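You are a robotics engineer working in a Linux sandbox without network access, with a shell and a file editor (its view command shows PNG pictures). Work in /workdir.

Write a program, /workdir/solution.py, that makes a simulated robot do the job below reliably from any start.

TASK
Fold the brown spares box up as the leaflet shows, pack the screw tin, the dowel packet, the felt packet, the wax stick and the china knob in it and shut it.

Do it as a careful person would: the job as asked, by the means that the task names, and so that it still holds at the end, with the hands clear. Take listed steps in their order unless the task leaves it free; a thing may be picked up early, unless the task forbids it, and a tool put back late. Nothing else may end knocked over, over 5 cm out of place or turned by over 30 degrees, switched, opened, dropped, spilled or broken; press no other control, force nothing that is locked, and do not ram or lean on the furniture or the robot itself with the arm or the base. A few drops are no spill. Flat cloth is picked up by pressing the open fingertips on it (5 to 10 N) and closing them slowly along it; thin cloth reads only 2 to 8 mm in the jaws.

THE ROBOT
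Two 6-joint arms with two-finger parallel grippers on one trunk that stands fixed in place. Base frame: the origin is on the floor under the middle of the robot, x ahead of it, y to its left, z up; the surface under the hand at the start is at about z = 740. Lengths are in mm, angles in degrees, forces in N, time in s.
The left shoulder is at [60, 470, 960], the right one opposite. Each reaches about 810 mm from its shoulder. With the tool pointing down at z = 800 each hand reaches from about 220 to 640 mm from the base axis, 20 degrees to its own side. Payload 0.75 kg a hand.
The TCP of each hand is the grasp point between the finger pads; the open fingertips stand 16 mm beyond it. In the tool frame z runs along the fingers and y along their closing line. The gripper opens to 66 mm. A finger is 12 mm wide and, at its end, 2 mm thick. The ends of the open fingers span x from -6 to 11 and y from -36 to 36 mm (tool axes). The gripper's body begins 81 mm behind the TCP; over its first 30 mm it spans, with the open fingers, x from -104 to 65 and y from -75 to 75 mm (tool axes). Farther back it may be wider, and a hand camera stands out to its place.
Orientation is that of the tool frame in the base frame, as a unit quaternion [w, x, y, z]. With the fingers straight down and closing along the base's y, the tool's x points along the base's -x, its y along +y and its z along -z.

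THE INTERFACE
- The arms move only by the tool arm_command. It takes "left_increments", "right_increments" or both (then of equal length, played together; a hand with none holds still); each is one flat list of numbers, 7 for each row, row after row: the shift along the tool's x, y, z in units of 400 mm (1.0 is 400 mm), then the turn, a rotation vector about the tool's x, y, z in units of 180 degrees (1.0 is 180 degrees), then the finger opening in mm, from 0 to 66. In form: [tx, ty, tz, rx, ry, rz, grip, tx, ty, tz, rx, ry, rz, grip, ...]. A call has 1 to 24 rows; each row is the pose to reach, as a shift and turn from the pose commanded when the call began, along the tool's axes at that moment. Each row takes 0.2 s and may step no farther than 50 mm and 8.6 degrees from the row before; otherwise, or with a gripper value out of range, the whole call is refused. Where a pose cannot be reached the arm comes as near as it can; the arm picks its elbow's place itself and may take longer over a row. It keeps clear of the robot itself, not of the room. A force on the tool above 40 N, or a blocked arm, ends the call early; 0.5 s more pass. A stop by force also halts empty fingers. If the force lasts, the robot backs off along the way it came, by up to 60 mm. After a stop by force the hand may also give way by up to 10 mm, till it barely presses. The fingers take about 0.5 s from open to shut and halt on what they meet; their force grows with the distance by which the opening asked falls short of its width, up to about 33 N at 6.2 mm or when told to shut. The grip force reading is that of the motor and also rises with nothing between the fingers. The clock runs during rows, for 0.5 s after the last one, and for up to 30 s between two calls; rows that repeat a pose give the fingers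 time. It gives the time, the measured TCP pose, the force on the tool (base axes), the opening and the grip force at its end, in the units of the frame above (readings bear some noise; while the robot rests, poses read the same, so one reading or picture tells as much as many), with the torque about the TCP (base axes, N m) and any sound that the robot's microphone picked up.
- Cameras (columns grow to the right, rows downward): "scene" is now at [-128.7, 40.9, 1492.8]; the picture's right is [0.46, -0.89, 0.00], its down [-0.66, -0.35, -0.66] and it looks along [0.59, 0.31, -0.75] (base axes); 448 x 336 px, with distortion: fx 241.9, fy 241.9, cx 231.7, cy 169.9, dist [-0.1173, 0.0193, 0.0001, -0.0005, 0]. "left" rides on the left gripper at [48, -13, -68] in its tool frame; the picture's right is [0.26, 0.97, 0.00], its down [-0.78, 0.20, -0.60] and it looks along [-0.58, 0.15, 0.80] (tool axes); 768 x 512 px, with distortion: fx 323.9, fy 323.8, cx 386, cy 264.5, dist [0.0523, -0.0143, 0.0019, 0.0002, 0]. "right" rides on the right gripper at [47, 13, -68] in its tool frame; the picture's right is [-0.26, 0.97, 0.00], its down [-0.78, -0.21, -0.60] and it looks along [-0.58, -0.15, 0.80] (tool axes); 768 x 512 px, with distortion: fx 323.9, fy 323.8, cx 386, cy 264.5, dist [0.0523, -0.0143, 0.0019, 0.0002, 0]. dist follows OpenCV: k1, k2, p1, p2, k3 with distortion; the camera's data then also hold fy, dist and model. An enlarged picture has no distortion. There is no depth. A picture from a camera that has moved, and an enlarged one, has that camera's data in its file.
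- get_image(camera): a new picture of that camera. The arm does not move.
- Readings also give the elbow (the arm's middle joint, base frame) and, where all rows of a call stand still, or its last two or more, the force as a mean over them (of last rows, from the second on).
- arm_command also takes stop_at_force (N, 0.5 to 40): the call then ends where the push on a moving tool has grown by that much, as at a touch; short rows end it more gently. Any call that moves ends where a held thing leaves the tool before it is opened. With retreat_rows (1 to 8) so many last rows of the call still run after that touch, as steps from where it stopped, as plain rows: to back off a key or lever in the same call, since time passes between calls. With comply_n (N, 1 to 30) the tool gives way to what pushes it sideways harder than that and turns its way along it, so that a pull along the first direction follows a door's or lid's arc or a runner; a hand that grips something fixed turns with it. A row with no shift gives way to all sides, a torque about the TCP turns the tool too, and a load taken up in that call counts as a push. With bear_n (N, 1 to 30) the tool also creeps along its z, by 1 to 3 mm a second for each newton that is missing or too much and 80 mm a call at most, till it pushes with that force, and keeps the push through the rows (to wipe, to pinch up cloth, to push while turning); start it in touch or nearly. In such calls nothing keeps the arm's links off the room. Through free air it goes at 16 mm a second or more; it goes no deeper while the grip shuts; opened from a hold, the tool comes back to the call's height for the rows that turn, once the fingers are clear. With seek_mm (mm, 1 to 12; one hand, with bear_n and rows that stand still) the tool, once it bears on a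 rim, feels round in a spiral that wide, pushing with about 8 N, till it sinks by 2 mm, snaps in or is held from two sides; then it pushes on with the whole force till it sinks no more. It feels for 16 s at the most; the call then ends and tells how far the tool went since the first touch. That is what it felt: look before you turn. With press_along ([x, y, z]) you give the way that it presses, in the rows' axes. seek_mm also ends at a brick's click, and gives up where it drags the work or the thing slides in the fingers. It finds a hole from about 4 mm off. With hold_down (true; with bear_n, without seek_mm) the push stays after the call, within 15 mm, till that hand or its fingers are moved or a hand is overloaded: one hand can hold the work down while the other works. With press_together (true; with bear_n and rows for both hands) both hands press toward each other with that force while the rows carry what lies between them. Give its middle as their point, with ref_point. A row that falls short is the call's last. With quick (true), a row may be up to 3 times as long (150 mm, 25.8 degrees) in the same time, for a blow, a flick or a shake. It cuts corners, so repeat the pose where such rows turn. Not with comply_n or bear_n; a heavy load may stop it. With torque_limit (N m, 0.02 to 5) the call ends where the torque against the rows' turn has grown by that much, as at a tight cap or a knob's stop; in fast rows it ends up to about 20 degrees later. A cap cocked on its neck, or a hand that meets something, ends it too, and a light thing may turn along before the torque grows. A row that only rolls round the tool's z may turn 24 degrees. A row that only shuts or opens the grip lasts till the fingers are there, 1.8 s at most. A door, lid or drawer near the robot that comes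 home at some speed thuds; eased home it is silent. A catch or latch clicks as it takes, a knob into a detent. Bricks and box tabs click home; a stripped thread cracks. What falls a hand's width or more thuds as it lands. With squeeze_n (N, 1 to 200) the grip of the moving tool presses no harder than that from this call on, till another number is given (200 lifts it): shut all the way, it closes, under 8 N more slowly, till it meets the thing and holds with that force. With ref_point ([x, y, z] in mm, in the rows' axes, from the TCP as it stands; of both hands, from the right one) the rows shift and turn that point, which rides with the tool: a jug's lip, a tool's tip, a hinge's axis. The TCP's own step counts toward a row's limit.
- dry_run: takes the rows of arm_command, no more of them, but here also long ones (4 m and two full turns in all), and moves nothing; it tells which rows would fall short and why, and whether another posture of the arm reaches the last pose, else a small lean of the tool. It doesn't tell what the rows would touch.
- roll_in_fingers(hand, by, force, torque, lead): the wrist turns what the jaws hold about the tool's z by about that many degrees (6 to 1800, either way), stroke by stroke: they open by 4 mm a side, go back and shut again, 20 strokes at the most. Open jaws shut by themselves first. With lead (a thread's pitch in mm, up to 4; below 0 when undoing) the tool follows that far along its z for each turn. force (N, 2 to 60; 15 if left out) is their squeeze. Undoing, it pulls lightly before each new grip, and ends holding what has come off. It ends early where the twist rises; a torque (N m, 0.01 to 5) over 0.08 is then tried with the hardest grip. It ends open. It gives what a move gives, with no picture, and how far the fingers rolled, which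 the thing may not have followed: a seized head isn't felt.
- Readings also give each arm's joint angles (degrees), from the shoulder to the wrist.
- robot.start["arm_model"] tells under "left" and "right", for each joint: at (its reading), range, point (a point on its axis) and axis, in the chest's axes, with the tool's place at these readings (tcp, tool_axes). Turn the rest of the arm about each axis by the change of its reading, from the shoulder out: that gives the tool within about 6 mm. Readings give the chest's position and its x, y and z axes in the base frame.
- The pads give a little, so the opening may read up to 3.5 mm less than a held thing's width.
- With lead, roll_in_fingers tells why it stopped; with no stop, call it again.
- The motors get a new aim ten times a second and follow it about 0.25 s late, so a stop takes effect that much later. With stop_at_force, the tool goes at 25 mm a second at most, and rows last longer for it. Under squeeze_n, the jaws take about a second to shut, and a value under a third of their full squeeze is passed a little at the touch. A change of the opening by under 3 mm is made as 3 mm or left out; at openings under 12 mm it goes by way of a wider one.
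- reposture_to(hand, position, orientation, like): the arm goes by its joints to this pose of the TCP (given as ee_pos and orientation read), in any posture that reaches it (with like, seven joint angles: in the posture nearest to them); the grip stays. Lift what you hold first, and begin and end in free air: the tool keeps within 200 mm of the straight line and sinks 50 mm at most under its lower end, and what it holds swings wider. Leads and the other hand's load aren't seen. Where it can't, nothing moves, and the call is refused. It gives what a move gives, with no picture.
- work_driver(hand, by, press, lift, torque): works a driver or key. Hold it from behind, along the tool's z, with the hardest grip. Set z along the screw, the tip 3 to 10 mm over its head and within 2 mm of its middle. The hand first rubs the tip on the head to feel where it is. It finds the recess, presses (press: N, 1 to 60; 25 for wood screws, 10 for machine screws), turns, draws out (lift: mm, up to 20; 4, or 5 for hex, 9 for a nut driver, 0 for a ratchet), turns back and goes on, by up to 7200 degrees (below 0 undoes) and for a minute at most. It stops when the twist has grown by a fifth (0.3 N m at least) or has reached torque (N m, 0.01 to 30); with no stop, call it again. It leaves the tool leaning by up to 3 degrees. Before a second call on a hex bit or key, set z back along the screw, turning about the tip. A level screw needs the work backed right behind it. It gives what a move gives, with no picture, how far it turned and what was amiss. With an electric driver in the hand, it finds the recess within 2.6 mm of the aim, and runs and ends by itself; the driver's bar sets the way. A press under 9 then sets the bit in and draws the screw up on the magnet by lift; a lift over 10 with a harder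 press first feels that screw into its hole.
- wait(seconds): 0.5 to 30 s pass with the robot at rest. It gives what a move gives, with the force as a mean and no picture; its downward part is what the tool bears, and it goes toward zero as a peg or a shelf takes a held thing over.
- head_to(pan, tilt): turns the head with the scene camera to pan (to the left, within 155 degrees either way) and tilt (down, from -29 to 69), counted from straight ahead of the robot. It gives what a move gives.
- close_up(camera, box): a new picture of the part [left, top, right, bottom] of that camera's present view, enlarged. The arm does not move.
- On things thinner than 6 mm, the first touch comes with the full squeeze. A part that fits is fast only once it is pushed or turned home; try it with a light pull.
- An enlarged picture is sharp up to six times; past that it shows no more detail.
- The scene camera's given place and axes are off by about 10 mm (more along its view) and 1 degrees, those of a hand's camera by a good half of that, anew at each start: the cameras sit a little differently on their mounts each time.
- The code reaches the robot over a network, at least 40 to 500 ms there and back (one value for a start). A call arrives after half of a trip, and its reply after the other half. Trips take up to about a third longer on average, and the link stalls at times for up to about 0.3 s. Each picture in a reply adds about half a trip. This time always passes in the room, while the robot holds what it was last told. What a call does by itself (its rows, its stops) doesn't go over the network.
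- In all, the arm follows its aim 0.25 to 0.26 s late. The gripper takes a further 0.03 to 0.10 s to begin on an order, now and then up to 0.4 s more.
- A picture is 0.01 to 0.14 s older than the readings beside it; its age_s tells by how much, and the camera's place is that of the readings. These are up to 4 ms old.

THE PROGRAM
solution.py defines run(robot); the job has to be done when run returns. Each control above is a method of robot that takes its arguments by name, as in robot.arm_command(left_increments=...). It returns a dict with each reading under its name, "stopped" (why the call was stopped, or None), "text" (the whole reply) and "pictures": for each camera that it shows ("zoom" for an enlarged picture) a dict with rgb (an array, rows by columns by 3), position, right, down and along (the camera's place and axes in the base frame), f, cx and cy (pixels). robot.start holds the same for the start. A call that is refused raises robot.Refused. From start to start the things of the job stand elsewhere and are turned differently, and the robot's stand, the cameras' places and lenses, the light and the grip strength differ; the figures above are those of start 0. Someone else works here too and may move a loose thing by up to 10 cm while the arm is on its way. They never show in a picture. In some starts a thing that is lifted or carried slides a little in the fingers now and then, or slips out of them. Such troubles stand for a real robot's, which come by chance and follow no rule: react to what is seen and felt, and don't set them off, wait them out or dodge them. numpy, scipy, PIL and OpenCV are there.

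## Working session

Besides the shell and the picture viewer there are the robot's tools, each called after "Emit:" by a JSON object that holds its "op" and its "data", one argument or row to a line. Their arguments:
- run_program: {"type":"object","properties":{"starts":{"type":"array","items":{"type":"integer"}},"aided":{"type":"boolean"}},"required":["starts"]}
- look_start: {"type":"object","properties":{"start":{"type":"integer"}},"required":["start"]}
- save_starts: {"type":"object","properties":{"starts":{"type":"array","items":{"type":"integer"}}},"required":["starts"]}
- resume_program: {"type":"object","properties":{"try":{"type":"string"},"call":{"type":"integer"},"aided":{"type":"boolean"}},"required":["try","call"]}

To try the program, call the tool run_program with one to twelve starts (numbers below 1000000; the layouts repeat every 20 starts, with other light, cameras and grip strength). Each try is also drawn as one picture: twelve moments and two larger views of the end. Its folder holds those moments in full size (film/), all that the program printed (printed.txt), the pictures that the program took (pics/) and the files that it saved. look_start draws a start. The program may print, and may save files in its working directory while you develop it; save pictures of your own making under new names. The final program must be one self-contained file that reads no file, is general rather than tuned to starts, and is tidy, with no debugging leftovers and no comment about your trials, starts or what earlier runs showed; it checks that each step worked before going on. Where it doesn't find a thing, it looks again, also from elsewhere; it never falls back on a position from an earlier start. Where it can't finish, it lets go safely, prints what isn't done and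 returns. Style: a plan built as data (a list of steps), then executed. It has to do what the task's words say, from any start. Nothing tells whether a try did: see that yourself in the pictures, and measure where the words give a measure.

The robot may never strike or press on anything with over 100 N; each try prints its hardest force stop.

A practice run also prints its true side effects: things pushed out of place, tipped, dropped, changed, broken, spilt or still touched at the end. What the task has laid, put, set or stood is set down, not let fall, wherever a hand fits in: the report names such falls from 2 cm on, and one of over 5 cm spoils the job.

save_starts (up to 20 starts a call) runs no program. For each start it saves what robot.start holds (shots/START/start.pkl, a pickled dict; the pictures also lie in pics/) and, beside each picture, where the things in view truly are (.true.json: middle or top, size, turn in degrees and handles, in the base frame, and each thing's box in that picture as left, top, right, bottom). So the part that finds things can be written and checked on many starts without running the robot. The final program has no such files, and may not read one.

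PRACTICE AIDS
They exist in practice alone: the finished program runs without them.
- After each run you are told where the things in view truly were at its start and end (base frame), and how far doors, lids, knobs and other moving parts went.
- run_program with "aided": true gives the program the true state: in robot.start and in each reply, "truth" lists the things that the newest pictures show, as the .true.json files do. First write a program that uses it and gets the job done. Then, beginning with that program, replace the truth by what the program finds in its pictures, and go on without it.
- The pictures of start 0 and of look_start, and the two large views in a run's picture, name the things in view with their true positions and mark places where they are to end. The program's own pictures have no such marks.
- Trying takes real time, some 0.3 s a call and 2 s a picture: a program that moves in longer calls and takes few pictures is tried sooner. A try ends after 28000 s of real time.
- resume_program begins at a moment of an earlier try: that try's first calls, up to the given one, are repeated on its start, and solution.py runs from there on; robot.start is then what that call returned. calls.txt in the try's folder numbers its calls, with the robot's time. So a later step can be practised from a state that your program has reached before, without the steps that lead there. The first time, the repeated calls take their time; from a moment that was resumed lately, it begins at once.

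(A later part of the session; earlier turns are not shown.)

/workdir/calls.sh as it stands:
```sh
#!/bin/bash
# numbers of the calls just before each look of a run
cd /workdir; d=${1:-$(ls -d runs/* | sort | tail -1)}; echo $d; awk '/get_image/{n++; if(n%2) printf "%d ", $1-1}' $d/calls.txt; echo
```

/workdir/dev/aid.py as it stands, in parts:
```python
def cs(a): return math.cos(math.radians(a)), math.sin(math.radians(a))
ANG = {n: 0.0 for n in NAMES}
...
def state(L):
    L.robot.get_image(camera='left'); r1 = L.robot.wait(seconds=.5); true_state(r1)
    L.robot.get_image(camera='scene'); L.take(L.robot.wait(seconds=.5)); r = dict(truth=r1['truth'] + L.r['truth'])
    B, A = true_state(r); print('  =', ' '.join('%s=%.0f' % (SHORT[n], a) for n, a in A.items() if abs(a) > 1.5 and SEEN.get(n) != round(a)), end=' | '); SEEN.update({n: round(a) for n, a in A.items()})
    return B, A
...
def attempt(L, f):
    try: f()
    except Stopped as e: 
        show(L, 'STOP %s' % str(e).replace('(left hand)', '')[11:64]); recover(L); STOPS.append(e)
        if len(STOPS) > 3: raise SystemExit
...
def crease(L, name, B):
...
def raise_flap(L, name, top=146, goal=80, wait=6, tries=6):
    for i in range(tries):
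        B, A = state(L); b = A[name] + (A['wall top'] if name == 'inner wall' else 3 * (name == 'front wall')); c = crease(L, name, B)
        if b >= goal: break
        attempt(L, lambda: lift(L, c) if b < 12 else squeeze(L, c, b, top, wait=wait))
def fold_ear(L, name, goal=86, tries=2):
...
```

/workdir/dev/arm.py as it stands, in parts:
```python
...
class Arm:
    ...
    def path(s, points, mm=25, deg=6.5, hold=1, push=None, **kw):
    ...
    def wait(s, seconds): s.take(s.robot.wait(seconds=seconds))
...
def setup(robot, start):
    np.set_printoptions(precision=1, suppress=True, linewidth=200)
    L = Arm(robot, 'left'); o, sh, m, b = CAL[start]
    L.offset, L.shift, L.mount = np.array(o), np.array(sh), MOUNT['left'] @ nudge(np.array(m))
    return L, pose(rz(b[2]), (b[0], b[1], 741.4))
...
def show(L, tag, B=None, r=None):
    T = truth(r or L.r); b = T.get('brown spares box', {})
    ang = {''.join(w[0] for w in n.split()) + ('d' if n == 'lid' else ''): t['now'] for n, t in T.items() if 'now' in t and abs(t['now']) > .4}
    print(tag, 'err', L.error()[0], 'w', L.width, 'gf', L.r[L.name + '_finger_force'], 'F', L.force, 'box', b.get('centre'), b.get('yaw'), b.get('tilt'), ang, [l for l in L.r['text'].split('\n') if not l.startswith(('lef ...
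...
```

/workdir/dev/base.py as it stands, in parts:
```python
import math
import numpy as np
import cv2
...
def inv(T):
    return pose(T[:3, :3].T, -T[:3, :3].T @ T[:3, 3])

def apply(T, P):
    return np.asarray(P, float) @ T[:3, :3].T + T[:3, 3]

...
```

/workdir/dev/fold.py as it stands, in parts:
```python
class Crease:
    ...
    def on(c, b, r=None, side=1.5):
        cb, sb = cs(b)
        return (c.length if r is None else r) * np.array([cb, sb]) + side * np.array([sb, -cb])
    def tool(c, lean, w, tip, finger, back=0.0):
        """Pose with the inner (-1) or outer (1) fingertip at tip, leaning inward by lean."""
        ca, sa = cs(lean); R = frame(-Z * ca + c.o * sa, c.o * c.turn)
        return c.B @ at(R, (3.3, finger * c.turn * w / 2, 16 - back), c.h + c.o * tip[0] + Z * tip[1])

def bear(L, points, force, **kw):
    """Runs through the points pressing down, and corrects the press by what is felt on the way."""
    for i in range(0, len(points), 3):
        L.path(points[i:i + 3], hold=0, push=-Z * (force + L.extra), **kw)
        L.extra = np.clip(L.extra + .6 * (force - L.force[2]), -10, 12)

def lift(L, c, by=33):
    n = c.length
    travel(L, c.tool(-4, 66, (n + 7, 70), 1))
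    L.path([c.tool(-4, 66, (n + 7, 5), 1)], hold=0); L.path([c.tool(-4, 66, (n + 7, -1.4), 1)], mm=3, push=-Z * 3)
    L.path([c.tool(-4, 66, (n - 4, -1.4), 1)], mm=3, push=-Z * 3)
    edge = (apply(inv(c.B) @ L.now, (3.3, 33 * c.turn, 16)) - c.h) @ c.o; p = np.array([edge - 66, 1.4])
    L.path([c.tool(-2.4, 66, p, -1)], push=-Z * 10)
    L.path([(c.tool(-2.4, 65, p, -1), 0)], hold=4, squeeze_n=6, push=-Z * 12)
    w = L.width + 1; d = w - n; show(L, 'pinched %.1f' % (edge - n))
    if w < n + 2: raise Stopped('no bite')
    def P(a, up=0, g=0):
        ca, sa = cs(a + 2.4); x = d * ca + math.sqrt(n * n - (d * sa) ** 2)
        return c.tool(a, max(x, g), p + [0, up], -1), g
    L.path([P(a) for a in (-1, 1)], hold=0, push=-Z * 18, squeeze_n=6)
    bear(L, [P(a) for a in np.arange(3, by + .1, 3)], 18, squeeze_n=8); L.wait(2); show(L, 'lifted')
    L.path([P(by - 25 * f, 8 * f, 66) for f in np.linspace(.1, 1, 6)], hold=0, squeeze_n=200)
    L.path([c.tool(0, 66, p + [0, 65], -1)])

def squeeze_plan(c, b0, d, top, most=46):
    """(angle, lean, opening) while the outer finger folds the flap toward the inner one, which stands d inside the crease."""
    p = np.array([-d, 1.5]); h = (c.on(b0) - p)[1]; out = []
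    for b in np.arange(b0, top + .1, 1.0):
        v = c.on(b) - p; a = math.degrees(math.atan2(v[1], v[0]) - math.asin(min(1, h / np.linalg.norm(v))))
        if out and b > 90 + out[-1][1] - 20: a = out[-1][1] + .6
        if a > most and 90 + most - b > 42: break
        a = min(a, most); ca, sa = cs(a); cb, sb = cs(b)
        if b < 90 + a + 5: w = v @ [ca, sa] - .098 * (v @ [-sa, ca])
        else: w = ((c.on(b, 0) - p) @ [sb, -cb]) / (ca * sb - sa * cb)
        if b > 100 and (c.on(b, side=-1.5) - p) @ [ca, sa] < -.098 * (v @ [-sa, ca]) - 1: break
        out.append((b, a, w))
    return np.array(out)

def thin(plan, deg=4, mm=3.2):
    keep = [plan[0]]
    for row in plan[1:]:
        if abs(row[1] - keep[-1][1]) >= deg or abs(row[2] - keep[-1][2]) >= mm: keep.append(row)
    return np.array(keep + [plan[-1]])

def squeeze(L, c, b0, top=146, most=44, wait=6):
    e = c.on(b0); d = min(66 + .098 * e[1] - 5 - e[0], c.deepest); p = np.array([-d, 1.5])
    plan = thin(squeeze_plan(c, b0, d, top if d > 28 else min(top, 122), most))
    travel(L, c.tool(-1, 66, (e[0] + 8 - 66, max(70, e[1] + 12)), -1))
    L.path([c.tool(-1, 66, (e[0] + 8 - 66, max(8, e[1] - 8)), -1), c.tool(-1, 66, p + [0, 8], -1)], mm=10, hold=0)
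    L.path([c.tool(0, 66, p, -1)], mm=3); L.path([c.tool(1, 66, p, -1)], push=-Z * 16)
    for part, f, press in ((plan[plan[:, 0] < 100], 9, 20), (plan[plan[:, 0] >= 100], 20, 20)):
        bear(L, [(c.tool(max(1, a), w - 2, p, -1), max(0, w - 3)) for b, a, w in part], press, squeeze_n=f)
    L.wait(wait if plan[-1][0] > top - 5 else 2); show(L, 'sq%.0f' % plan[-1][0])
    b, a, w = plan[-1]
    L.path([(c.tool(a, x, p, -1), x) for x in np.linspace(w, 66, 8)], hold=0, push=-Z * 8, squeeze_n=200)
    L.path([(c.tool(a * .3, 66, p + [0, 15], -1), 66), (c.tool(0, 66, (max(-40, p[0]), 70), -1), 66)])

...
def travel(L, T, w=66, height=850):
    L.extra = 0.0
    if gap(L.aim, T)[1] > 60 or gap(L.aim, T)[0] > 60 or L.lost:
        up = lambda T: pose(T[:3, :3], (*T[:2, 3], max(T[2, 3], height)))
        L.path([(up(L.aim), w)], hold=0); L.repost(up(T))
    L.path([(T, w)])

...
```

```bash
cd /workdir; ./calls.sh; python3 - <<'E'
s=open('dev/fold.py').read()
a=s.index('def lift'); b=s.index('def squeeze_plan')
s=s[:a]+'''def touch(L, c, lean, tip, finger):
    """Sets one fingertip down lightly and tells the height at which it is read there."""
    L.path([c.tool(lean, 66, (tip[0], tip[1] + 5), finger)], hold=0)
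    L.path([c.tool(lean, 66, (tip[0], tip[1] - 1), finger)], mm=2, push=-Z * 6, hold=2)
    return c.read(L, finger)[1]

def lift(L, c, by=24):
    n = c.length
    travel(L, c.tool(2, 66, (n + 5 - 66, 70), -1))
    zp = touch(L, c, 2, (n + 1 - 66, 1.4), -1); f1 = L.force[2]
    L.path([c.tool(2, 66, (n + 1 - 66, 7), -1)], hold=0)
    zo = touch(L, c, -6, (n + 7, -1.4), 1); f2 = L.force[2]
    level = -math.degrees(math.asin((zp - zo) / 66))
    L.path([c.tool(-6, 66, (n + 7, zo + .4), 1)]); L.path([c.tool(-6, 66, (n - 5, zo + .4), 1)], mm=2)
    edge, ze = c.read(L, 1); p = np.array([edge - 66, zp])
    L.path([c.tool(-6, 66, (edge, zo), 1), c.tool(level - .4, 66, (edge, zo), 1)], deg=2, push=-Z * 8)
    L.path([(c.tool(level - .4, 65, p, -1), 60)], hold=4, squeeze_n=7, push=-Z * 14)
    w = L.width + 1; d = w - n; show(L, 'pinched zp%.1f(%.0f) zo%.1f(%.0f) edge%.1f %.1f now %.1f %.1f' % (zp, f1, zo, f2, edge - n, ze, c.read(L, -1)[1], c.read(L, 1)[1]))
    def P(a, up=0, g=None):
        ca, sa = cs(a - level); x = d * ca + math.sqrt(n * n - (d * sa) ** 2)
        return c.tool(a, g or x, p + [0, up], -1), g or x - 6
    L.path([P(level + a) for a in (1, 2, 3.5)], hold=0, push=-Z * 16, squeeze_n=7)
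    bear(L, [P(a) for a in np.arange(3, by + .1, 3)], 16); L.wait(2); show(L, 'lifted')
    L.path([P(by * (1 - .7 * f), 8 * f, 66) for f in np.linspace(.1, 1, 6)], hold=0, squeeze_n=200)
    L.path([c.tool(0, 66, p + [0, 65], -1)])

'''+s[b:]
s=s.replace("    def tool(c, lean","""    def read(c, L, finger):
        p = apply(inv(c.B) @ L.now, (3.3, finger * c.turn * L.width / 2, 16)) - c.h
        return np.array([p @ c.o, p[2]])
    def tool(c, lean""")
a=s.index('def squeeze(L'); b=s.index("    for part, f, press in")
s=s[:a]+'''def squeeze(L, c, b0, top=146, most=44, wait=6):
    e = c.on(b0); d = 66 + .098 * e[1] - e[0]; nudge = 3 if d < c.deepest else 0; d = min(d - 1, c.deepest); p = np.array([-d, 1.5])
    plan = thin(squeeze_plan(c, b0, d, top if d > 28 else min(top, 122), most))
    c = c.shifted(-nudge); out = e[0] + nudge + 7 - 66
    travel(L, c.tool(-1, 66, (out, max(70, e[1] + 12)), -1))
    L.path([c.tool(-1, 66, (out, max(5, e[1] - 8)), -1)], mm=15, hold=0); L.path([c.tool(-1, 66, p + [0, 3.5], -1)], mm=4)
    L.path([c.tool(0, 66, p, -1)], mm=2); L.path([c.tool(0, 66, p, -1)], push=-Z * 16)
'''+s[b:]
s=s.replace("    def read(c, L","    def shifted(c, s):\n        c = copy.copy(c); c.h = c.h + s * c.o\n        return c\n    def read(c, L")
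s=s.replace("c.tool(max(1, a), w - 2","c.tool(a, w - 2")
open('dev/fold.py','w').write(s)
s=open('dev/base.py').read(); s=s.replace("import math\n","import copy\nimport math\n",1); open('dev/base.py','w').write(s)
s=open('dev/aid.py').read(); s=s.replace("if b < 12 else","if b < 7 else"); open('dev/aid.py','w').write(s)
E
cat > dev/e1.py <<'E'
def run(robot):
    L,B=setup(robot,1); L.lost=True
    raise_flap(L,'inner wall',150,80)
    state(L)
E
./b.sh base.py kin.py vis.py box.py arm.py aid.py fold.py e1.py
```

```text
runs/036_start1
1 18 30 43 56 69 73 90 102 115 132 147 170 193 214 234 252 275 296 300 320 338 356 374 387 404 415 426 
```

Emit:
{"op": "resume_program", "data": {
  "try": "036_start1",
  "call": 300,
  "aided": true
}}

```text
start 1: the program ran to its end; ended at 694 s after 132 calls; force stops 0; side effects: none; picture: runs/037_start1/film.png
truly, at the start (base frame, mm): brown spares box middle [451.0, 396.0, 741.0], turned 6.0 degrees; screw tin middle [453.0, 96.0, 753.0], turned -96.0 degrees; brown spares box inside top [451.0, 397.0, 743.0], turned 6.0 degrees; dowel packet middle [359.0, 80.0, 753.0], turned -90.0 degrees; felt packet middle [442.0, 12.0, 752.0], turned -104.0 degrees; wax stick middle [347.0, -35.0, 752.0], turned -101.0 degrees; china knob middle [437.0, -66.0, 756.0], turned -96.0 degrees; flat grey tray middle [399.0, 18.0, 745.0], turned -96.0 degrees; brown spares box inner wall middle [469.0, 226.0, 741.0], turned to -0.0 degrees (shut 90.0, open 0.0); brown spares box left front ear middle [339.0, 276.0, 741.0], turned to -0.0 degrees (shut 90.0, open 0.0); brown spares box wall top middle [466.0, 256.0, 741.0], turned to -0.0 degrees (shut 90.0, open 0.0); brown spares box left side middle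 [328.0, 383.0, 741.0], turned to 0.0 degrees (shut 90.0, open 0.0); brown spares box front wall middle [463.0, 287.0, 741.0], turned to -0.0 degrees (shut 90.0, open 0.0); brown spares box left back ear middle [317.0, 490.0, 741.0], turned to 0.0 degrees (shut 90.0, open 0.0)
truly, at the end (base frame, mm): brown spares box middle [417.0, 432.0, 742.0], turned 5.0 degrees; screw tin middle [453.0, 96.0, 753.0], turned -96.0 degrees; brown spares box inside top [417.0, 433.0, 743.0], turned 5.0 degrees; dowel packet middle [359.0, 80.0, 753.0], turned -90.0 degrees; felt packet middle [442.0, 12.0, 752.0], turned -104.0 degrees; wax stick middle [347.0, -35.0, 752.0], turned -101.0 degrees; china knob middle [437.0, -66.0, 756.0], turned -96.0 degrees; brown spares box inner wall middle [431.0, 262.0, 746.0], turned to -0.8 degrees (shut 90.0, open 0.0); brown spares box wall top middle [429.0, 292.0, 742.0], turned to 8.7 degrees (shut 90.0, open 0.0); brown spares box front wall middle [426.0, 323.0, 742.0], turned to -0.0 degrees (shut 90.0, open 0.0); brown spares box left front ear middle [344.0, 343.0, 778.0], turned to 81.7 degrees (shut 90.0, open 0.0); brown spares box right front ear middle [503.0, 357.0, 778.0], turned to 82.3 degrees (shut 90.0, open 0.0); brown spares box left side middle [310.0, 422.0, 767.0], turned to 66.9 degrees (shut 90.0, open 0.0); brown spares box right side middle [523.0, 441.0, 767.0], turned to 67.9 degrees (shut 90.0, open 0.0); flat grey tray middle [399.0, 18.0, 745.0], turned -96.0 degrees; brown spares box left back ear middle [330.0, 503.0, 778.0], turned to 88.5 degrees (shut 90.0, open 0.0)
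truly, parts that move: brown spares box inner wall turns from 90 (shut) to 0 (open) degrees: -0 at the start, -1.3 to 14.5 on the way, -0.8 at the end; brown spares box left front ear turns from 90 (shut) to 0 (open) degrees: -0 at the start, -0 to 82 on the way, 81.7 at the end; brown spares box wall top turns from 90 (shut) to 0 (open) degrees: -0 at the start, -0 to 24.8 on the way, 8.7 at the end; brown spares box left side turns from 90 (shut) to 0 (open) degrees: 0 at the start, 0 to 92 on the way, 66.9 at the end; brown spares box front wall turns from 90 (shut) to 0 (open) degrees: -0 at the start, -0.1 to 0.1 on the way, -0 at the end; brown spares box left back ear turns from 90 (shut) to 0 (open) degrees: 0 at the start, -0.6 to 149.1 on the way, 88.5 at the end; brown spares box right front ear turns from 90 (shut) to 0 (open) degrees: 82.7 at the start, 82.3 to 82.7 on the way, 82.3 at the end; brown spares box right side turns from 90 (shut) to 0 (open) degrees: 68.3 at the start, 67.9 to 92 on the way, 67.9 at the end
  = ls=67 rs=68 lfe=82 rfe=82 lbe=89 rbe=90 | pinched zp1.4(16) zo-1.5(13) edge-4.7 -1.4 now 1.4 -1.6 e [ 0 -1  0] w63 g6 F [ 3 -2 16] B 422 401 5  ls=67 rs=68 lfe=82 rfe=82 lbe=89 rbe=90 
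lifted e [ 0 -1  0] w61 g6 F [ 3 -5 16] B 422 401 5  wt=16 iw=14 
  =  | pinched zp1.4(14) zo-1.5(11) edge-4.8 -0.3 now 1.3 -1.6 e [ 1 -1  0] w63 g6 F [ 2 -4 16] B 421 407 5  wt=2 
lifted e [ 0 -1  0] w61 g7 F [ 5 -4 15] B 421 407 5  wt=17 iw=13 
  = wt=3 | pinched zp1.5(17) zo-1.3(11) edge-4.9 -1.5 now 1.4 -1.3 e [ 1 -1  0] w63 g6 F [ 4 -3 16] B 420 412 5  wt=4 
lifted e [ 0 -1  0] w62 g5 F [ 5 -5 16] B 420 412 5  wt=19 iw=14 
  = wt=5 | pinched zp1.7(14) zo-1.5(13) edge-4.4 -0.7 now 1.4 -1.5 e [ 1 -1  0] w62 g5 F [ 2 -4 17] B 419 417 5  lbe=88 wt=5 
lifted e [ 0 -2  0] w60 g6 F [ 6 -6 13] B 419 417 5  wt=21 iw=13 
  = lbe=88 wt=7 | pinched zp1.5(12) zo-1.4(14) edge-4.9 -1.0 now 1.5 -1.4 e [ 0 -2  0] w62 g6 F [ 3 -3 16] B 418 423 5  wt=7 
lifted e [ 0 -3  0] w61 g6 F [ 5 -5 14] B 418 423 5  wt=23 iw=13 
  = wt=8 | pinched zp1.5(15) zo-1.3(14) edge-4.4 -0.9 now 1.6 -1.3 e [ 0 -1  0] w64 g6 F [ 2 -2 16] B 417 428 5  wt=8 
lifted e [ 0 -1  0] w60 g4 F [ 3 -4 11] B 417 430 5  wt=24 iw=12 
  = wt=9 |
```

```bash
cd /workdir; sed -i 's/def lift(L, c, by=24)/def lift(L, c, by=42)/; s/show(L, .pinched zp.*$/pass/' dev/fold.py; sed -i 's/w = L.width + 1; d = w - n; pass/w = L.width + 1; d = w - n/' dev/fold.py
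cat > dev/e1.py <<'E'
def run(robot):
    L,B=setup(robot,1); L.lost=True
    raise_flap(L,'inner wall',150,80)
    if ANG['inner wall']+ANG['wall top']>70: raise_flap(L,'front wall',96,54,tries=4)
    state(L)
E
./b.sh base.py kin.py vis.py box.py arm.py aid.py fold.py e1.py
```

```text
(no output)
```

Emit:
{"op": "resume_program", "data": {
  "try": "036_start1",
  "call": 300,
  "aided": true
}}

```text
start 1: the program ran to its end; ended at 751 s after 158 calls; force stops 0; side effects: none; picture: runs/038_start1/film.png
truly, at the start (base frame, mm): brown spares box middle [451.0, 396.0, 741.0], turned 6.0 degrees; screw tin middle [453.0, 96.0, 753.0], turned -96.0 degrees; brown spares box inside top [451.0, 397.0, 743.0], turned 6.0 degrees; dowel packet middle [359.0, 80.0, 753.0], turned -90.0 degrees; felt packet middle [442.0, 12.0, 752.0], turned -104.0 degrees; wax stick middle [347.0, -35.0, 752.0], turned -101.0 degrees; china knob middle [437.0, -66.0, 756.0], turned -96.0 degrees; flat grey tray middle [399.0, 18.0, 745.0], turned -96.0 degrees; brown spares box inner wall middle [469.0, 226.0, 741.0], turned to -0.0 degrees (shut 90.0, open 0.0); brown spares box left front ear middle [339.0, 276.0, 741.0], turned to -0.0 degrees (shut 90.0, open 0.0); brown spares box wall top middle [466.0, 256.0, 741.0], turned to -0.0 degrees (shut 90.0, open 0.0); brown spares box left side middle [328.0, 383.0, 741.0], turned to 0.0 degrees (shut 90.0, open 0.0); brown spares box front wall middle [463.0, 287.0, 741.0], turned to -0.0 degrees (shut 90.0, open 0.0); brown spares box left back ear middle [317.0, 490.0, 741.0], turned to 0.0 degrees (shut 90.0, open 0.0)
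truly, at the end (base frame, mm): brown spares box middle [414.0, 438.0, 742.0], turned 4.0 degrees; screw tin middle [453.0, 96.0, 753.0], turned -96.0 degrees; brown spares box inside top [414.0, 440.0, 743.0], turned 4.0 degrees; dowel packet middle [359.0, 80.0, 753.0], turned -90.0 degrees; felt packet middle [442.0, 12.0, 752.0], turned -104.0 degrees; wax stick middle [347.0, -35.0, 752.0], turned -101.0 degrees; china knob middle [437.0, -66.0, 756.0], turned -96.0 degrees; brown spares box inner wall middle [420.0, 346.0, 814.0], turned to -0.3 degrees (shut 90.0, open 0.0); brown spares box wall top middle [421.0, 328.0, 789.0], turned to 72.0 degrees (shut 90.0, open 0.0); brown spares box front wall middle [420.0, 341.0, 764.0], turned to 55.1 degrees (shut 90.0, open 0.0); brown spares box left front ear middle [343.0, 351.0, 776.0], turned to 82.2 degrees (shut 90.0, open 0.0); brown spares box left side middle [310.0, 432.0, 768.0], turned to 74.1 degrees (shut 90.0, open 0.0); brown spares box right side middle [518.0, 445.0, 768.0], turned to 74.5 degrees (shut 90.0, open 0.0); brown spares box left back ear middle [333.0, 512.0, 776.0], turned to 88.2 degrees (shut 90.0, open 0.0); brown spares box right back ear middle [484.0, 522.0, 776.0], turned to 89.6 degrees (shut 90.0, open 0.0); brown spares box back wall middle [407.0, 547.0, 741.0], turned to -0.0 degrees (shut 90.0, open 0.0)
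truly, parts that move: brown spares box inner wall turns from 90 (shut) to 0 (open) degrees: -0 at the start, -1.2 to 14.7 on the way, -0.3 at the end; brown spares box left front ear turns from 90 (shut) to 0 (open) degrees: -0 at the start, -0 to 125.4 on the way, 82.2 at the end; brown spares box wall top turns from 90 (shut) to 0 (open) degrees: -0 at the start, -0 to 148.3 on the way, 72 at the end; brown spares box left side turns from 90 (shut) to 0 (open) degrees: 0 at the start, 0 to 74.1 on the way, 74.1 at the end; brown spares box front wall turns from 90 (shut) to 0 (open) degrees: -0 at the start, -0.1 to 96.9 on the way, 55.1 at the end; brown spares box left back ear turns from 90 (shut) to 0 (open) degrees: 0 at the start, 0 to 88.6 on the way, 88.2 at the end; brown spares box right back ear turns from 90 (shut) to 0 (open) degrees: 90.1 at the start, 89.6 to 90.1 on the way, 89.6 at the end; brown spares box back wall turns from 90 (shut) to 0 (open) degrees: 0 at the start, 0 to 0 on the way, -0 at the end
  = ls=67 rs=68 lfe=82 rfe=82 lbe=89 rbe=90 | lifted e [-1 -3  0] w57 g6 F [ 4 -7 17] B 422 403 5  ls=67 rs=68 lfe=82 rfe=82 lbe=89 rbe=90 wt=32 iw=15 
  = wt=12 | sq61 e [-1 -3  1] w59 g6 F [ 3 -6 18] B 420 408 5  wt=45 iw=14 
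  = lbe=88 wt=21 | sq73 e [ 0 -4  2] w56 g6 F [ 2 -6 19] B 419 411 5  lbe=88 wt=60 iw=12 
  = wt=30 | sq90 e [-1  0  0] w45 g0 F [ 1 -2 20] B 418 423 5  wt=85 iw=11 
  = wt=46 | sq150 e [ 0 -2  1] w12 g2 F [ 2 -6 20] B 418 427 5  ls=68 lfe=89 rfe=89 wt=148 iw=5 
  = ls=68 rfe=83 wt=88 |   =  | lifted e [-1 -3 -1] w57 g5 F [ 3 -6 16] B 417 430 4  lfe=82 rfe=83 fw=47 wt=91 
  = fw=23 | sq79 e [-1 -3  0] w52 g0 F [ 0 -6 20] B 415 435 4  rs=69 lfe=98 rfe=98 fw=76 wt=74 
  = rs=69 fw=40 wt=78 | sq96 e [-1 -1  0] w42 g0 F [ 3 -2 20] B 415 437 4  ls=74 rs=74 lfe=125 rfe=125 fw=97 wt=63 
  = ls=74 rs=74 fw=55 wt=72 |   =  |
```

```bash
cd /workdir; ./calls.sh; cat >> dev/fold.py <<'E'

def roll(L, c, fw, way):
    p0 = c.on(fw, 55, 0) + 44 * np.array(cs(way)) + 1.5 * np.array(cs(way - 90))
    T = lambda p, w: (c.tool(0, w, p, -1), w)
    travel(L, T(p0 + [6, 25], 66)[0]); L.path([T(p0 + [2, 4], 66)], mm=8)
    for p, w in ((p0 + [-14, -9], 66), ((-30, 60), 66), ((-42, 50), 66), ((-48, 42), 60), ((-52, 32), 44), ((-44, 22), 32), ((-33, 18), 21), ((-22, 16), 9), ((-18, 16), 0)):
        L.path([T(p, w)], mm=3); show(L, 'roll')
    L.wait(3); show(L, 'held')
    L.path([T((-32, 16), 30)]); show(L, 'open'); L.path([T((-32, 100), 30)])
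E
cat > dev/e1.py <<'E'
def run(robot):
    L,B=setup(robot,1); L.lost=True
    B,A=state(L); c=crease(L,'front wall',B)
    attempt(L,lambda:roll(L,c,A['front wall'],A['front wall']+A['wall top']+A['inner wall']))
    state(L)
E
./b.sh base.py kin.py vis.py box.py arm.py aid.py fold.py e1.py
```

```text
runs/038_start1
1 18 30 43 56 69 73 90 102 115 132 147 170 193 214 234 252 275 296 300 325 341 357 373 392 396 419 435 450 454 
```

Emit:
{"op": "resume_program", "data": {
  "try": "038_start1",
  "call": 454,
  "aided": true
}}

```text
start 1: the program ran to its end; ended at 772 s after 18 calls; force stops 1, the hardest at 43 N; side effects: none; picture: runs/039_start1/film.png
truly, at the start (base frame, mm): brown spares box middle [451.0, 396.0, 741.0], turned 6.0 degrees; screw tin middle [453.0, 96.0, 753.0], turned -96.0 degrees; brown spares box inside top [451.0, 397.0, 743.0], turned 6.0 degrees; dowel packet middle [359.0, 80.0, 753.0], turned -90.0 degrees; felt packet middle [442.0, 12.0, 752.0], turned -104.0 degrees; wax stick middle [347.0, -35.0, 752.0], turned -101.0 degrees; china knob middle [437.0, -66.0, 756.0], turned -96.0 degrees; flat grey tray middle [399.0, 18.0, 745.0], turned -96.0 degrees; brown spares box inner wall middle [469.0, 226.0, 741.0], turned to -0.0 degrees (shut 90.0, open 0.0); brown spares box left front ear middle [339.0, 276.0, 741.0], turned to -0.0 degrees (shut 90.0, open 0.0); brown spares box wall top middle [466.0, 256.0, 741.0], turned to -0.0 degrees (shut 90.0, open 0.0); brown spares box left side middle [328.0, 383.0, 741.0], turned to 0.0 degrees (shut 90.0, open 0.0); brown spares box front wall middle [463.0, 287.0, 741.0], turned to -0.0 degrees (shut 90.0, open 0.0); brown spares box left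 back ear middle [317.0, 490.0, 741.0], turned to 0.0 degrees (shut 90.0, open 0.0)
truly, at the end (base frame, mm): brown spares box middle [415.0, 444.0, 742.0], turned 4.0 degrees; screw tin middle [453.0, 96.0, 753.0], turned -96.0 degrees; brown spares box inside top [415.0, 446.0, 743.0], turned 4.0 degrees; dowel packet middle [359.0, 80.0, 753.0], turned -90.0 degrees; felt packet middle [442.0, 12.0, 752.0], turned -104.0 degrees; wax stick middle [347.0, -35.0, 752.0], turned -101.0 degrees; china knob middle [437.0, -66.0, 756.0], turned -96.0 degrees; brown spares box inner wall middle [421.0, 359.0, 806.0], turned to 1.5 degrees (shut 90.0, open 0.0); brown spares box wall top middle [423.0, 335.0, 789.0], turned to 88.7 degrees (shut 90.0, open 0.0); brown spares box front wall middle [422.0, 347.0, 764.0], turned to 55.2 degrees (shut 90.0, open 0.0); brown spares box left front ear middle [349.0, 358.0, 773.0], turned to 82.3 degrees (shut 90.0, open 0.0); brown spares box left side middle [315.0, 438.0, 769.0], turned to 81.5 degrees (shut 90.0, open 0.0); brown spares box right side middle [516.0, 451.0, 769.0], turned to 81.5 degrees (shut 90.0, open 0.0); brown spares box left back ear middle [339.0, 519.0, 773.0], turned to 88.2 degrees (shut 90.0, open 0.0); brown spares box right back ear middle [482.0, 527.0, 773.0], turned to 89.6 degrees (shut 90.0, open 0.0); brown spares box back wall middle [408.0, 553.0, 741.0], turned to -0.0 degrees (shut 90.0, open 0.0)
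truly, parts that move: brown spares box inner wall turns from 90 (shut) to 0 (open) degrees: -0 at the start, -1.2 to 14.7 on the way, 1.5 at the end; brown spares box left front ear turns from 90 (shut) to 0 (open) degrees: -0 at the start, -0 to 137.4 on the way, 82.3 at the end; brown spares box wall top turns from 90 (shut) to 0 (open) degrees: -0 at the start, -0 to 148.3 on the way, 88.7 at the end; brown spares box left side turns from 90 (shut) to 0 (open) degrees: 0 at the start, 0 to 91.5 on the way, 81.5 at the end; brown spares box front wall turns from 90 (shut) to 0 (open) degrees: -0 at the start, -0.1 to 96.9 on the way, 55.2 at the end; brown spares box left back ear turns from 90 (shut) to 0 (open) degrees: 0 at the start, 0 to 88.6 on the way, 88.2 at the end; brown spares box right back ear turns from 90 (shut) to 0 (open) degrees: 90.1 at the start, 89.6 to 90.1 on the way, 89.6 at the end; brown spares box back wall turns from 90 (shut) to 0 (open) degrees: 0 at the start, 0 to 0 on the way, -0 at the end
  = ls=74 rs=74 lfe=82 rfe=83 lbe=88 rbe=90 fw=55 wt=72 | roll e [ 0 -1  1] w66 g0 F [ 1 -2  2] B 414 439 4  ls=74 rs=74 lfe=82 rfe=83 lbe=88 rbe=90 fw=57 wt=90 
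roll e [1 1 2] w66 g1 F [-2  1 10] B 414 439 4  ls=82 rs=82 lfe=119 rfe=119 fw=76 wt=93 iw=2 
roll e [ 1 -1  5] w66 g0 F [-3  0 16] B 414 439 4  ls=92 rs=92 lfe=137 rfe=137 fw=85 wt=94 
roll e [ 2 -7 13] w60 g0 F [-9 -4 36] B 414 439 4  iw=3 
STOP row 2 : the force on the tool passed its limit at 43  e [0 0 0] w57 g0 F [-2  0  6] B 415 439 4   
  = ls=82 rs=82 wt=89 |
```

```bash
cd /workdir && ls && ls dev && wc -l dev/* && cat b.sh calls.sh && cat dev/base.py dev/kin.py dev/arm.py
```

```text
__pycache__
b.sh
calls.sh
dev
flat.pkl
flat2.pkl
geo.py
lib.py
mont.py
pics
rect.py
rect2.py
runs
shots
solution.py
start0
t1.py
t2.py
t3.py
t4.py
t5.py
t6.py
t7.py
t8.py
tab.py
v
zm.sh
aid.py
arm.py
base.py
box.py
e1.py
fold.py
kin.py
vis.py
   64 dev/aid.py
  118 dev/arm.py
   49 dev/base.py
   81 dev/box.py
    5 dev/e1.py
  151 dev/fold.py
   50 dev/kin.py
   76 dev/vis.py
  594 total
#!/bin/bash
cd /workdir; cat "${@/#/dev/}" > solution.py; python3 -m py_compile solution.py
#!/bin/bash
# numbers of the calls just before each look of a run
cd /workdir; d=${1:-$(ls -d runs/* | sort | tail -1)}; echo $d; awk '/get_image/{n++; if(n%2) printf "%d ", $1-1}' $d/calls.txt; echo
import copy
import math
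import numpy as np
import cv2
from scipy.spatial.transform import Rotation, Slerp
from scipy.optimize import least_squares

def unit(v):
    v = np.asarray(v, float)
    return v / np.linalg.norm(v)

def rot(axis, deg):
    return Rotation.from_rotvec(unit(axis) * math.radians(deg)).as_matrix()

X, Y, Z = np.eye(3)

def pose(R=np.eye(3), p=(0, 0, 0)):
    T = np.eye(4); T[:3, :3] = R; T[:3, 3] = p
    return T

def inv(T):
    return pose(T[:3, :3].T, -T[:3, :3].T @ T[:3, 3])

def apply(T, P):
    return np.asarray(P, float) @ T[:3, :3].T + T[:3, 3]

def rotvec(R):
    return np.degrees(Rotation.from_matrix(R).as_rotvec())

def from_rotvec(v):
    return Rotation.from_rotvec(np.radians(v)).as_matrix()

def frame(z, y):
    z = unit(z); y = unit(np.asarray(y, float) - z * (z @ y))
    return np.column_stack([np.cross(y, z), y, z])

def quat_matrix(q):
    return Rotation.from_quat([q[1], q[2], q[3], q[0]]).as_matrix()

def matrix_quat(R):
    q = Rotation.from_matrix(R).as_quat()
    return [float(q[3]), float(q[0]), float(q[1]), float(q[2])]

def blend(A, B, s):
    return pose(A[:3, :3] @ from_rotvec(s * rotvec(A[:3, :3].T @ B[:3, :3])), A[:3, 3] + s * (B[:3, 3] - A[:3, 3]))

def gap(A, B):
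    return np.linalg.norm(A[:3, 3] - B[:3, 3]), np.linalg.norm(rotvec(A[:3, :3].T @ B[:3, :3]))


SIDE = {'left': -1, 'right': 1}
Q_LOW = np.array([-175, -104, 2, -175, -105, -175.])
Q_HIGH = np.array([175, 70, 178, 175, 126, 175.])
TOOL_AXES = np.array([[0, 0, 1], [0, 1, 0], [-1, 0, 0.]])

def rx(a):
    c, s = math.cos(math.radians(a)), math.sin(math.radians(a))
    return np.array([[1, 0, 0], [0, c, -s], [0, s, c]])
def ry(a):
    c, s = math.cos(math.radians(a)), math.sin(math.radians(a))
    return np.array([[c, 0, s], [0, 1, 0], [-s, 0, c]])
def rz(a):
    c, s = math.cos(math.radians(a)), math.sin(math.radians(a))
    return np.array([[c, -s, 0], [s, c, 0], [0, 0, 1]])

def chain(name, q):
    m = SIDE[name]
    S = np.array([60, -470. * m, 960])
    R1 = rz(m * q[0]); R2 = R1 @ ry(q[1]); E = S + R2 @ [59.55, 0, 300]
    R3 = R2 @ ry(q[2] - 90); W = E + R3[:, 0] * 300
    R4 = R3 @ rx(m * q[3]); R5 = R4 @ ry(q[4]); R6 = R5 @ rx(m * q[5])
    T = pose(R6 @ TOOL_AXES, W + R6[:, 0] * 199.7)
    axes = np.array([m * Z, R1[:, 1], R1[:, 1], m * R3[:, 0], R4[:, 1], m * R5[:, 0]])
    return T, np.array([S, S, E, W, W, W]), axes

def fk(name, q):
    return chain(name, q)[0]

def ik(name, T, near=None):
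    m = SIDE[name]
    R6 = T[:3, :3] @ TOOL_AXES.T
    d = T[:3, 3] - 199.7 * R6[:, 0] - [60, -470. * m, 960]
    a, b, L = math.hypot(59.55, 300), 300., np.linalg.norm(d)
    if L > a + b - 0.01 or L < 80:
        return None
    phi = math.degrees(math.atan2(d[1], d[0]))
    up = math.degrees(math.atan2(d[2], math.hypot(d[0], d[1])))
    A = math.degrees(math.acos((a * a + L * L - b * b) / (2 * a * L)))
    B = math.degrees(math.acos((b * b + L * L - a * a) / (2 * b * L)))
    q2 = 90 - up - A - math.degrees(math.atan2(59.55, 300))
    q3 = B - up + 90 - q2
    M = (rz(phi) @ ry(q2 + q3 - 90)).T @ R6
    out = []
    for s in (1, -1):
        q5 = s * math.degrees(math.acos(np.clip(M[0, 0], -1, 1)))
        q4 = math.degrees(math.atan2(s * M[1, 0], -s * M[2, 0]))
        q6 = math.degrees(math.atan2(s * M[0, 1], s * M[0, 2]))
        out.append(np.array([m * phi, q2, q3, m * q4, q5, m * q6]))
    return out[0] if near is None else min(out, key=lambda q: np.abs(q - near)[3:].sum())

def weight_torques(name, q):
    T, P, A = chain(name, q)
    masses = [((P[1] + P[2]) / 2, 0.8, 1), ((P[2] + P[3]) / 2, 0.7, 2), (0.6 * P[3] + 0.4 * T[:3, 3], 0.8, 5)]
    return np.array([sum(-9.81e-3 * m * ((p - P[j])[1] * A[j][0] - (p - P[j])[0] * A[j][1]) for p, m, link in masses if link >= j) for j in range(6)])

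def lead(name, q, way, push=None):
    """How far the joints must be told beyond q to get there, against their sag and play, and to push with a force."""
    g = weight_torques(name, q)
    drag = np.array([.2, .6, .5, .1, .15, .03]); torque = drag * way
    if push is not None:
        T, P, A = chain(name, q); torque = torque + np.cross(A, T[:3, 3] - P) @ push / 1000
    side = np.clip(torque / drag, -1, 1)
    return (np.array([0, -.15, 0, 0, 0, 0]) - np.array([0, .17, .145, .5, .55, 0]) * g
            + side * (np.array([.19, .42, .41, .17, .22, .18]) + np.array([0, .09, 0, 0, 0, 0]) * np.abs(g))
            + (torque - drag * side) / np.array([3.5, 6.5, 6.5, .9, 1.8, .5]))
LOG = []

class Stopped(Exception):
    pass

class Arm:
    def __init__(s, robot, name):
        s.robot, s.name = robot, name
        s.offset, s.shift, s.mount = np.zeros(6), np.zeros(3), MOUNT[name]
        s.way = np.zeros(6); s.trim = np.zeros(6); s.lost = False
        s.take(robot.start)
        s.sent = s.q.copy(); s.aim_q = s.q.copy(); s.grip = s.width
    def take(s, r):
        s.r = r
        if s.name + '_ee_pos' not in r: return
        q = np.delete(r[s.name + '_joint angles'], 2); T, P, A = chain(s.name, q)
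        J = np.cross(A, T[:3, 3] - P).T * math.pi / 180
        s.q = q + J.T @ np.linalg.solve(J @ J.T + 16 * np.eye(3), np.array(r[s.name + '_ee_pos']) - T[:3, 3])
        s.width = r[s.name + '_grip_width']; s.force = np.array(r[s.name + '_ft_force'])
    def true(s, q):
        T = fk(s.name, q + s.offset); T[:3, 3] += s.shift
        return T
    @property
    def now(s): return s.true(s.q)
    @property
    def aim(s): return s.true(s.aim_q)
    def joints(s, T, near=None):
        q = ik(s.name, pose(T[:3, :3], T[:3, 3] - s.shift), None if near is None else near + s.offset)
        return None if q is None else q - s.offset
    def repost(s, T, q=None):
        q = s.joints(T) if q is None else q
        way = np.sign(q - s.q); sent = q + lead(s.name, q, way); C = fk(s.name, sent)
        r = s.robot.reposture_to(hand=s.name, position=[float(a) for a in C[:3, 3]], orientation=matrix_quat(C[:3, :3]), like=[float(a) for a in np.insert(sent, 2, 0)])
        s.sent, s.aim_q, s.way, s.trim = sent, q, way, np.zeros(6); s.take(r); s.lost = False
        return r
    def send(s, rows, **kw):
        fine = []; q0, g0 = s.sent, s.grip
        for q, g in rows:
            d, a = gap(fk(s.name, q0), fk(s.name, q)); n = max(1, math.ceil(d / 45), math.ceil(a / 8))
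            fine += [(q0 + (q - q0) * k / n, g0 + (g - g0) * k / n) for k in range(1, n + 1)]; q0, g0 = q, g
        rows = fine
        for i in range(0, len(rows), 24):
            part = rows[i:i + 24]; I = inv(fk(s.name, s.sent)); flat = []
            for sent, g in part:
                D = I @ fk(s.name, sent)
                flat += [*(D[:3, 3] / 400), *(rotvec(D[:3, :3]) / 180), min(66, max(0, g))]
            r = s.robot.arm_command(**{s.name + '_increments': [float(a) for a in flat]}, **kw)
            s.take(r); s.sent, s.grip = part[-1]
            if r['stopped']:
                s.sent = s.q.copy(); s.aim_q = s.q.copy(); s.lost = True; raise Stopped(r['stopped'][:90])
        LOG.append((s.sent.copy(), s.q.copy(), s.way.copy(), s.aim_q.copy(), s.force.copy(), r[s.name + '_ft_torque']))
        return r
    def path(s, points, mm=25, deg=6.5, hold=1, push=None, **kw):
        rows = []; A, g0, q, anchor = s.aim, s.grip, s.aim_q, s.aim_q.copy()
        for w in points:
            B, g = w if isinstance(w, tuple) else (w, g0)
            d, a = gap(A, B); n = max(1, math.ceil(d / mm - 1e-6), math.ceil(a / deg - 1e-6))
            todo = [(i / n, 1 / n) for i in range(n, 0, -1)]
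            while todo:
                f, step = todo.pop(); ahead = s.joints(blend(A, B, f), q)
                if ahead is None or (ahead < Q_LOW).any() or (ahead > Q_HIGH).any(): raise Stopped('out of reach %s' % ahead)
                if abs(ahead[3] - q[3]) > 6 and step > .02 / n:
                    todo += [(f, step / 2), (f - step / 2, step / 2)]; continue
                q = ahead; moved = np.abs(q - anchor) > 0.08
                s.way = np.where(moved, np.sign(q - anchor), s.way); anchor = np.where(moved, q, anchor)
                rows.append((q + lead(s.name, q, s.way, push) + s.trim, g0 + (g - g0) * f))
            A, g0 = B, g
        s.aim_q = q
        return s.send(rows + [rows[-1]] * hold, **kw)
    def reaches(s, T, margin=3):
        q = s.joints(T)
        return q is not None and (q > Q_LOW + margin).all() and (q < Q_HIGH - margin).all()
    def wait(s, seconds): s.take(s.robot.wait(seconds=seconds))
    def go(s, T, grip=None, **kw):
        return s.path([(T, s.grip if grip is None else grip)], **kw)
    def error(s):
        return s.now[:3, 3] - s.aim[:3, 3], rotvec(s.now[:3, :3] @ s.aim[:3, :3].T)

CAL = {13: ([-0.75, -0.27, 0.51, 3.12, 0.61, -0.29], [4, 3.9, .6], [0.04, 0.23, -0.46, -2.49, 2.13, -7.02], (463.3, 361.9, .37)),
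       1: ([0.96, 0.21, -0.28, -2.96, -1.34, -1.2], [-6.45, -1.75, 0], [0.33, 0.77, 0.11, 1.81, -3.14, -12.98], (451.2, 395.7, 5.94)),
       2: ([1.1, 0.14, -0.09, -4.1, 1.21, 1.44], [3.93, -4.22, .86], [0.03, 0.1, -0.65, 5.04, -3.16, -12.79], (431.8, 387.2, -4.68))}
def setup(robot, start):
    np.set_printoptions(precision=1, suppress=True, linewidth=200)
    L = Arm(robot, 'left'); o, sh, m, b = CAL[start]
    L.offset, L.shift, L.mount = np.array(o), np.array(sh), MOUNT['left'] @ nudge(np.array(m))
    return L, pose(rz(b[2]), (b[0], b[1], 741.4))
DOWN = frame(-Z, Y)

def truth(r):
    return {t['name'].replace('brown spares box ', ''): t for t in r.get('truth', [])}
def show(L, tag, B=None, r=None):
    T = truth(r or L.r); b = T.get('brown spares box', {})
    ang = {''.join(w[0] for w in n.split()) + ('d' if n == 'lid' else ''): t['now'] for n, t in T.items() if 'now' in t and abs(t['now']) > .4}
    print(tag, 'err', L.error()[0], 'w', L.width, 'gf', L.r[L.name + '_finger_force'], 'F', L.force, 'box', b.get('centre'), b.get('yaw'), b.get('tilt'), ang, [l for l in L.r['text'].split('\n') if not l.startswith(('left_','right_','time_s','chest','head pan','left joints allow','right joints allow'))] or '')
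def peek(robot, box=None):
    r = robot.get_image(camera='scene') if box is None else robot.close_up(camera='scene', box=box)
    return r
def zoom_at(robot, P, size=110):
    p = Picture(robot.start['pictures']['scene']); u, v = p.project(apply(inv(p.given), P))
    return robot.close_up(camera='scene', box=[int(u - size / 2), int(v - size * .375), int(u + size / 2), int(v + size * .375)])
def at(R, point, target):
    return pose(R, np.asarray(target, float) - R @ np.asarray(point, float))
```

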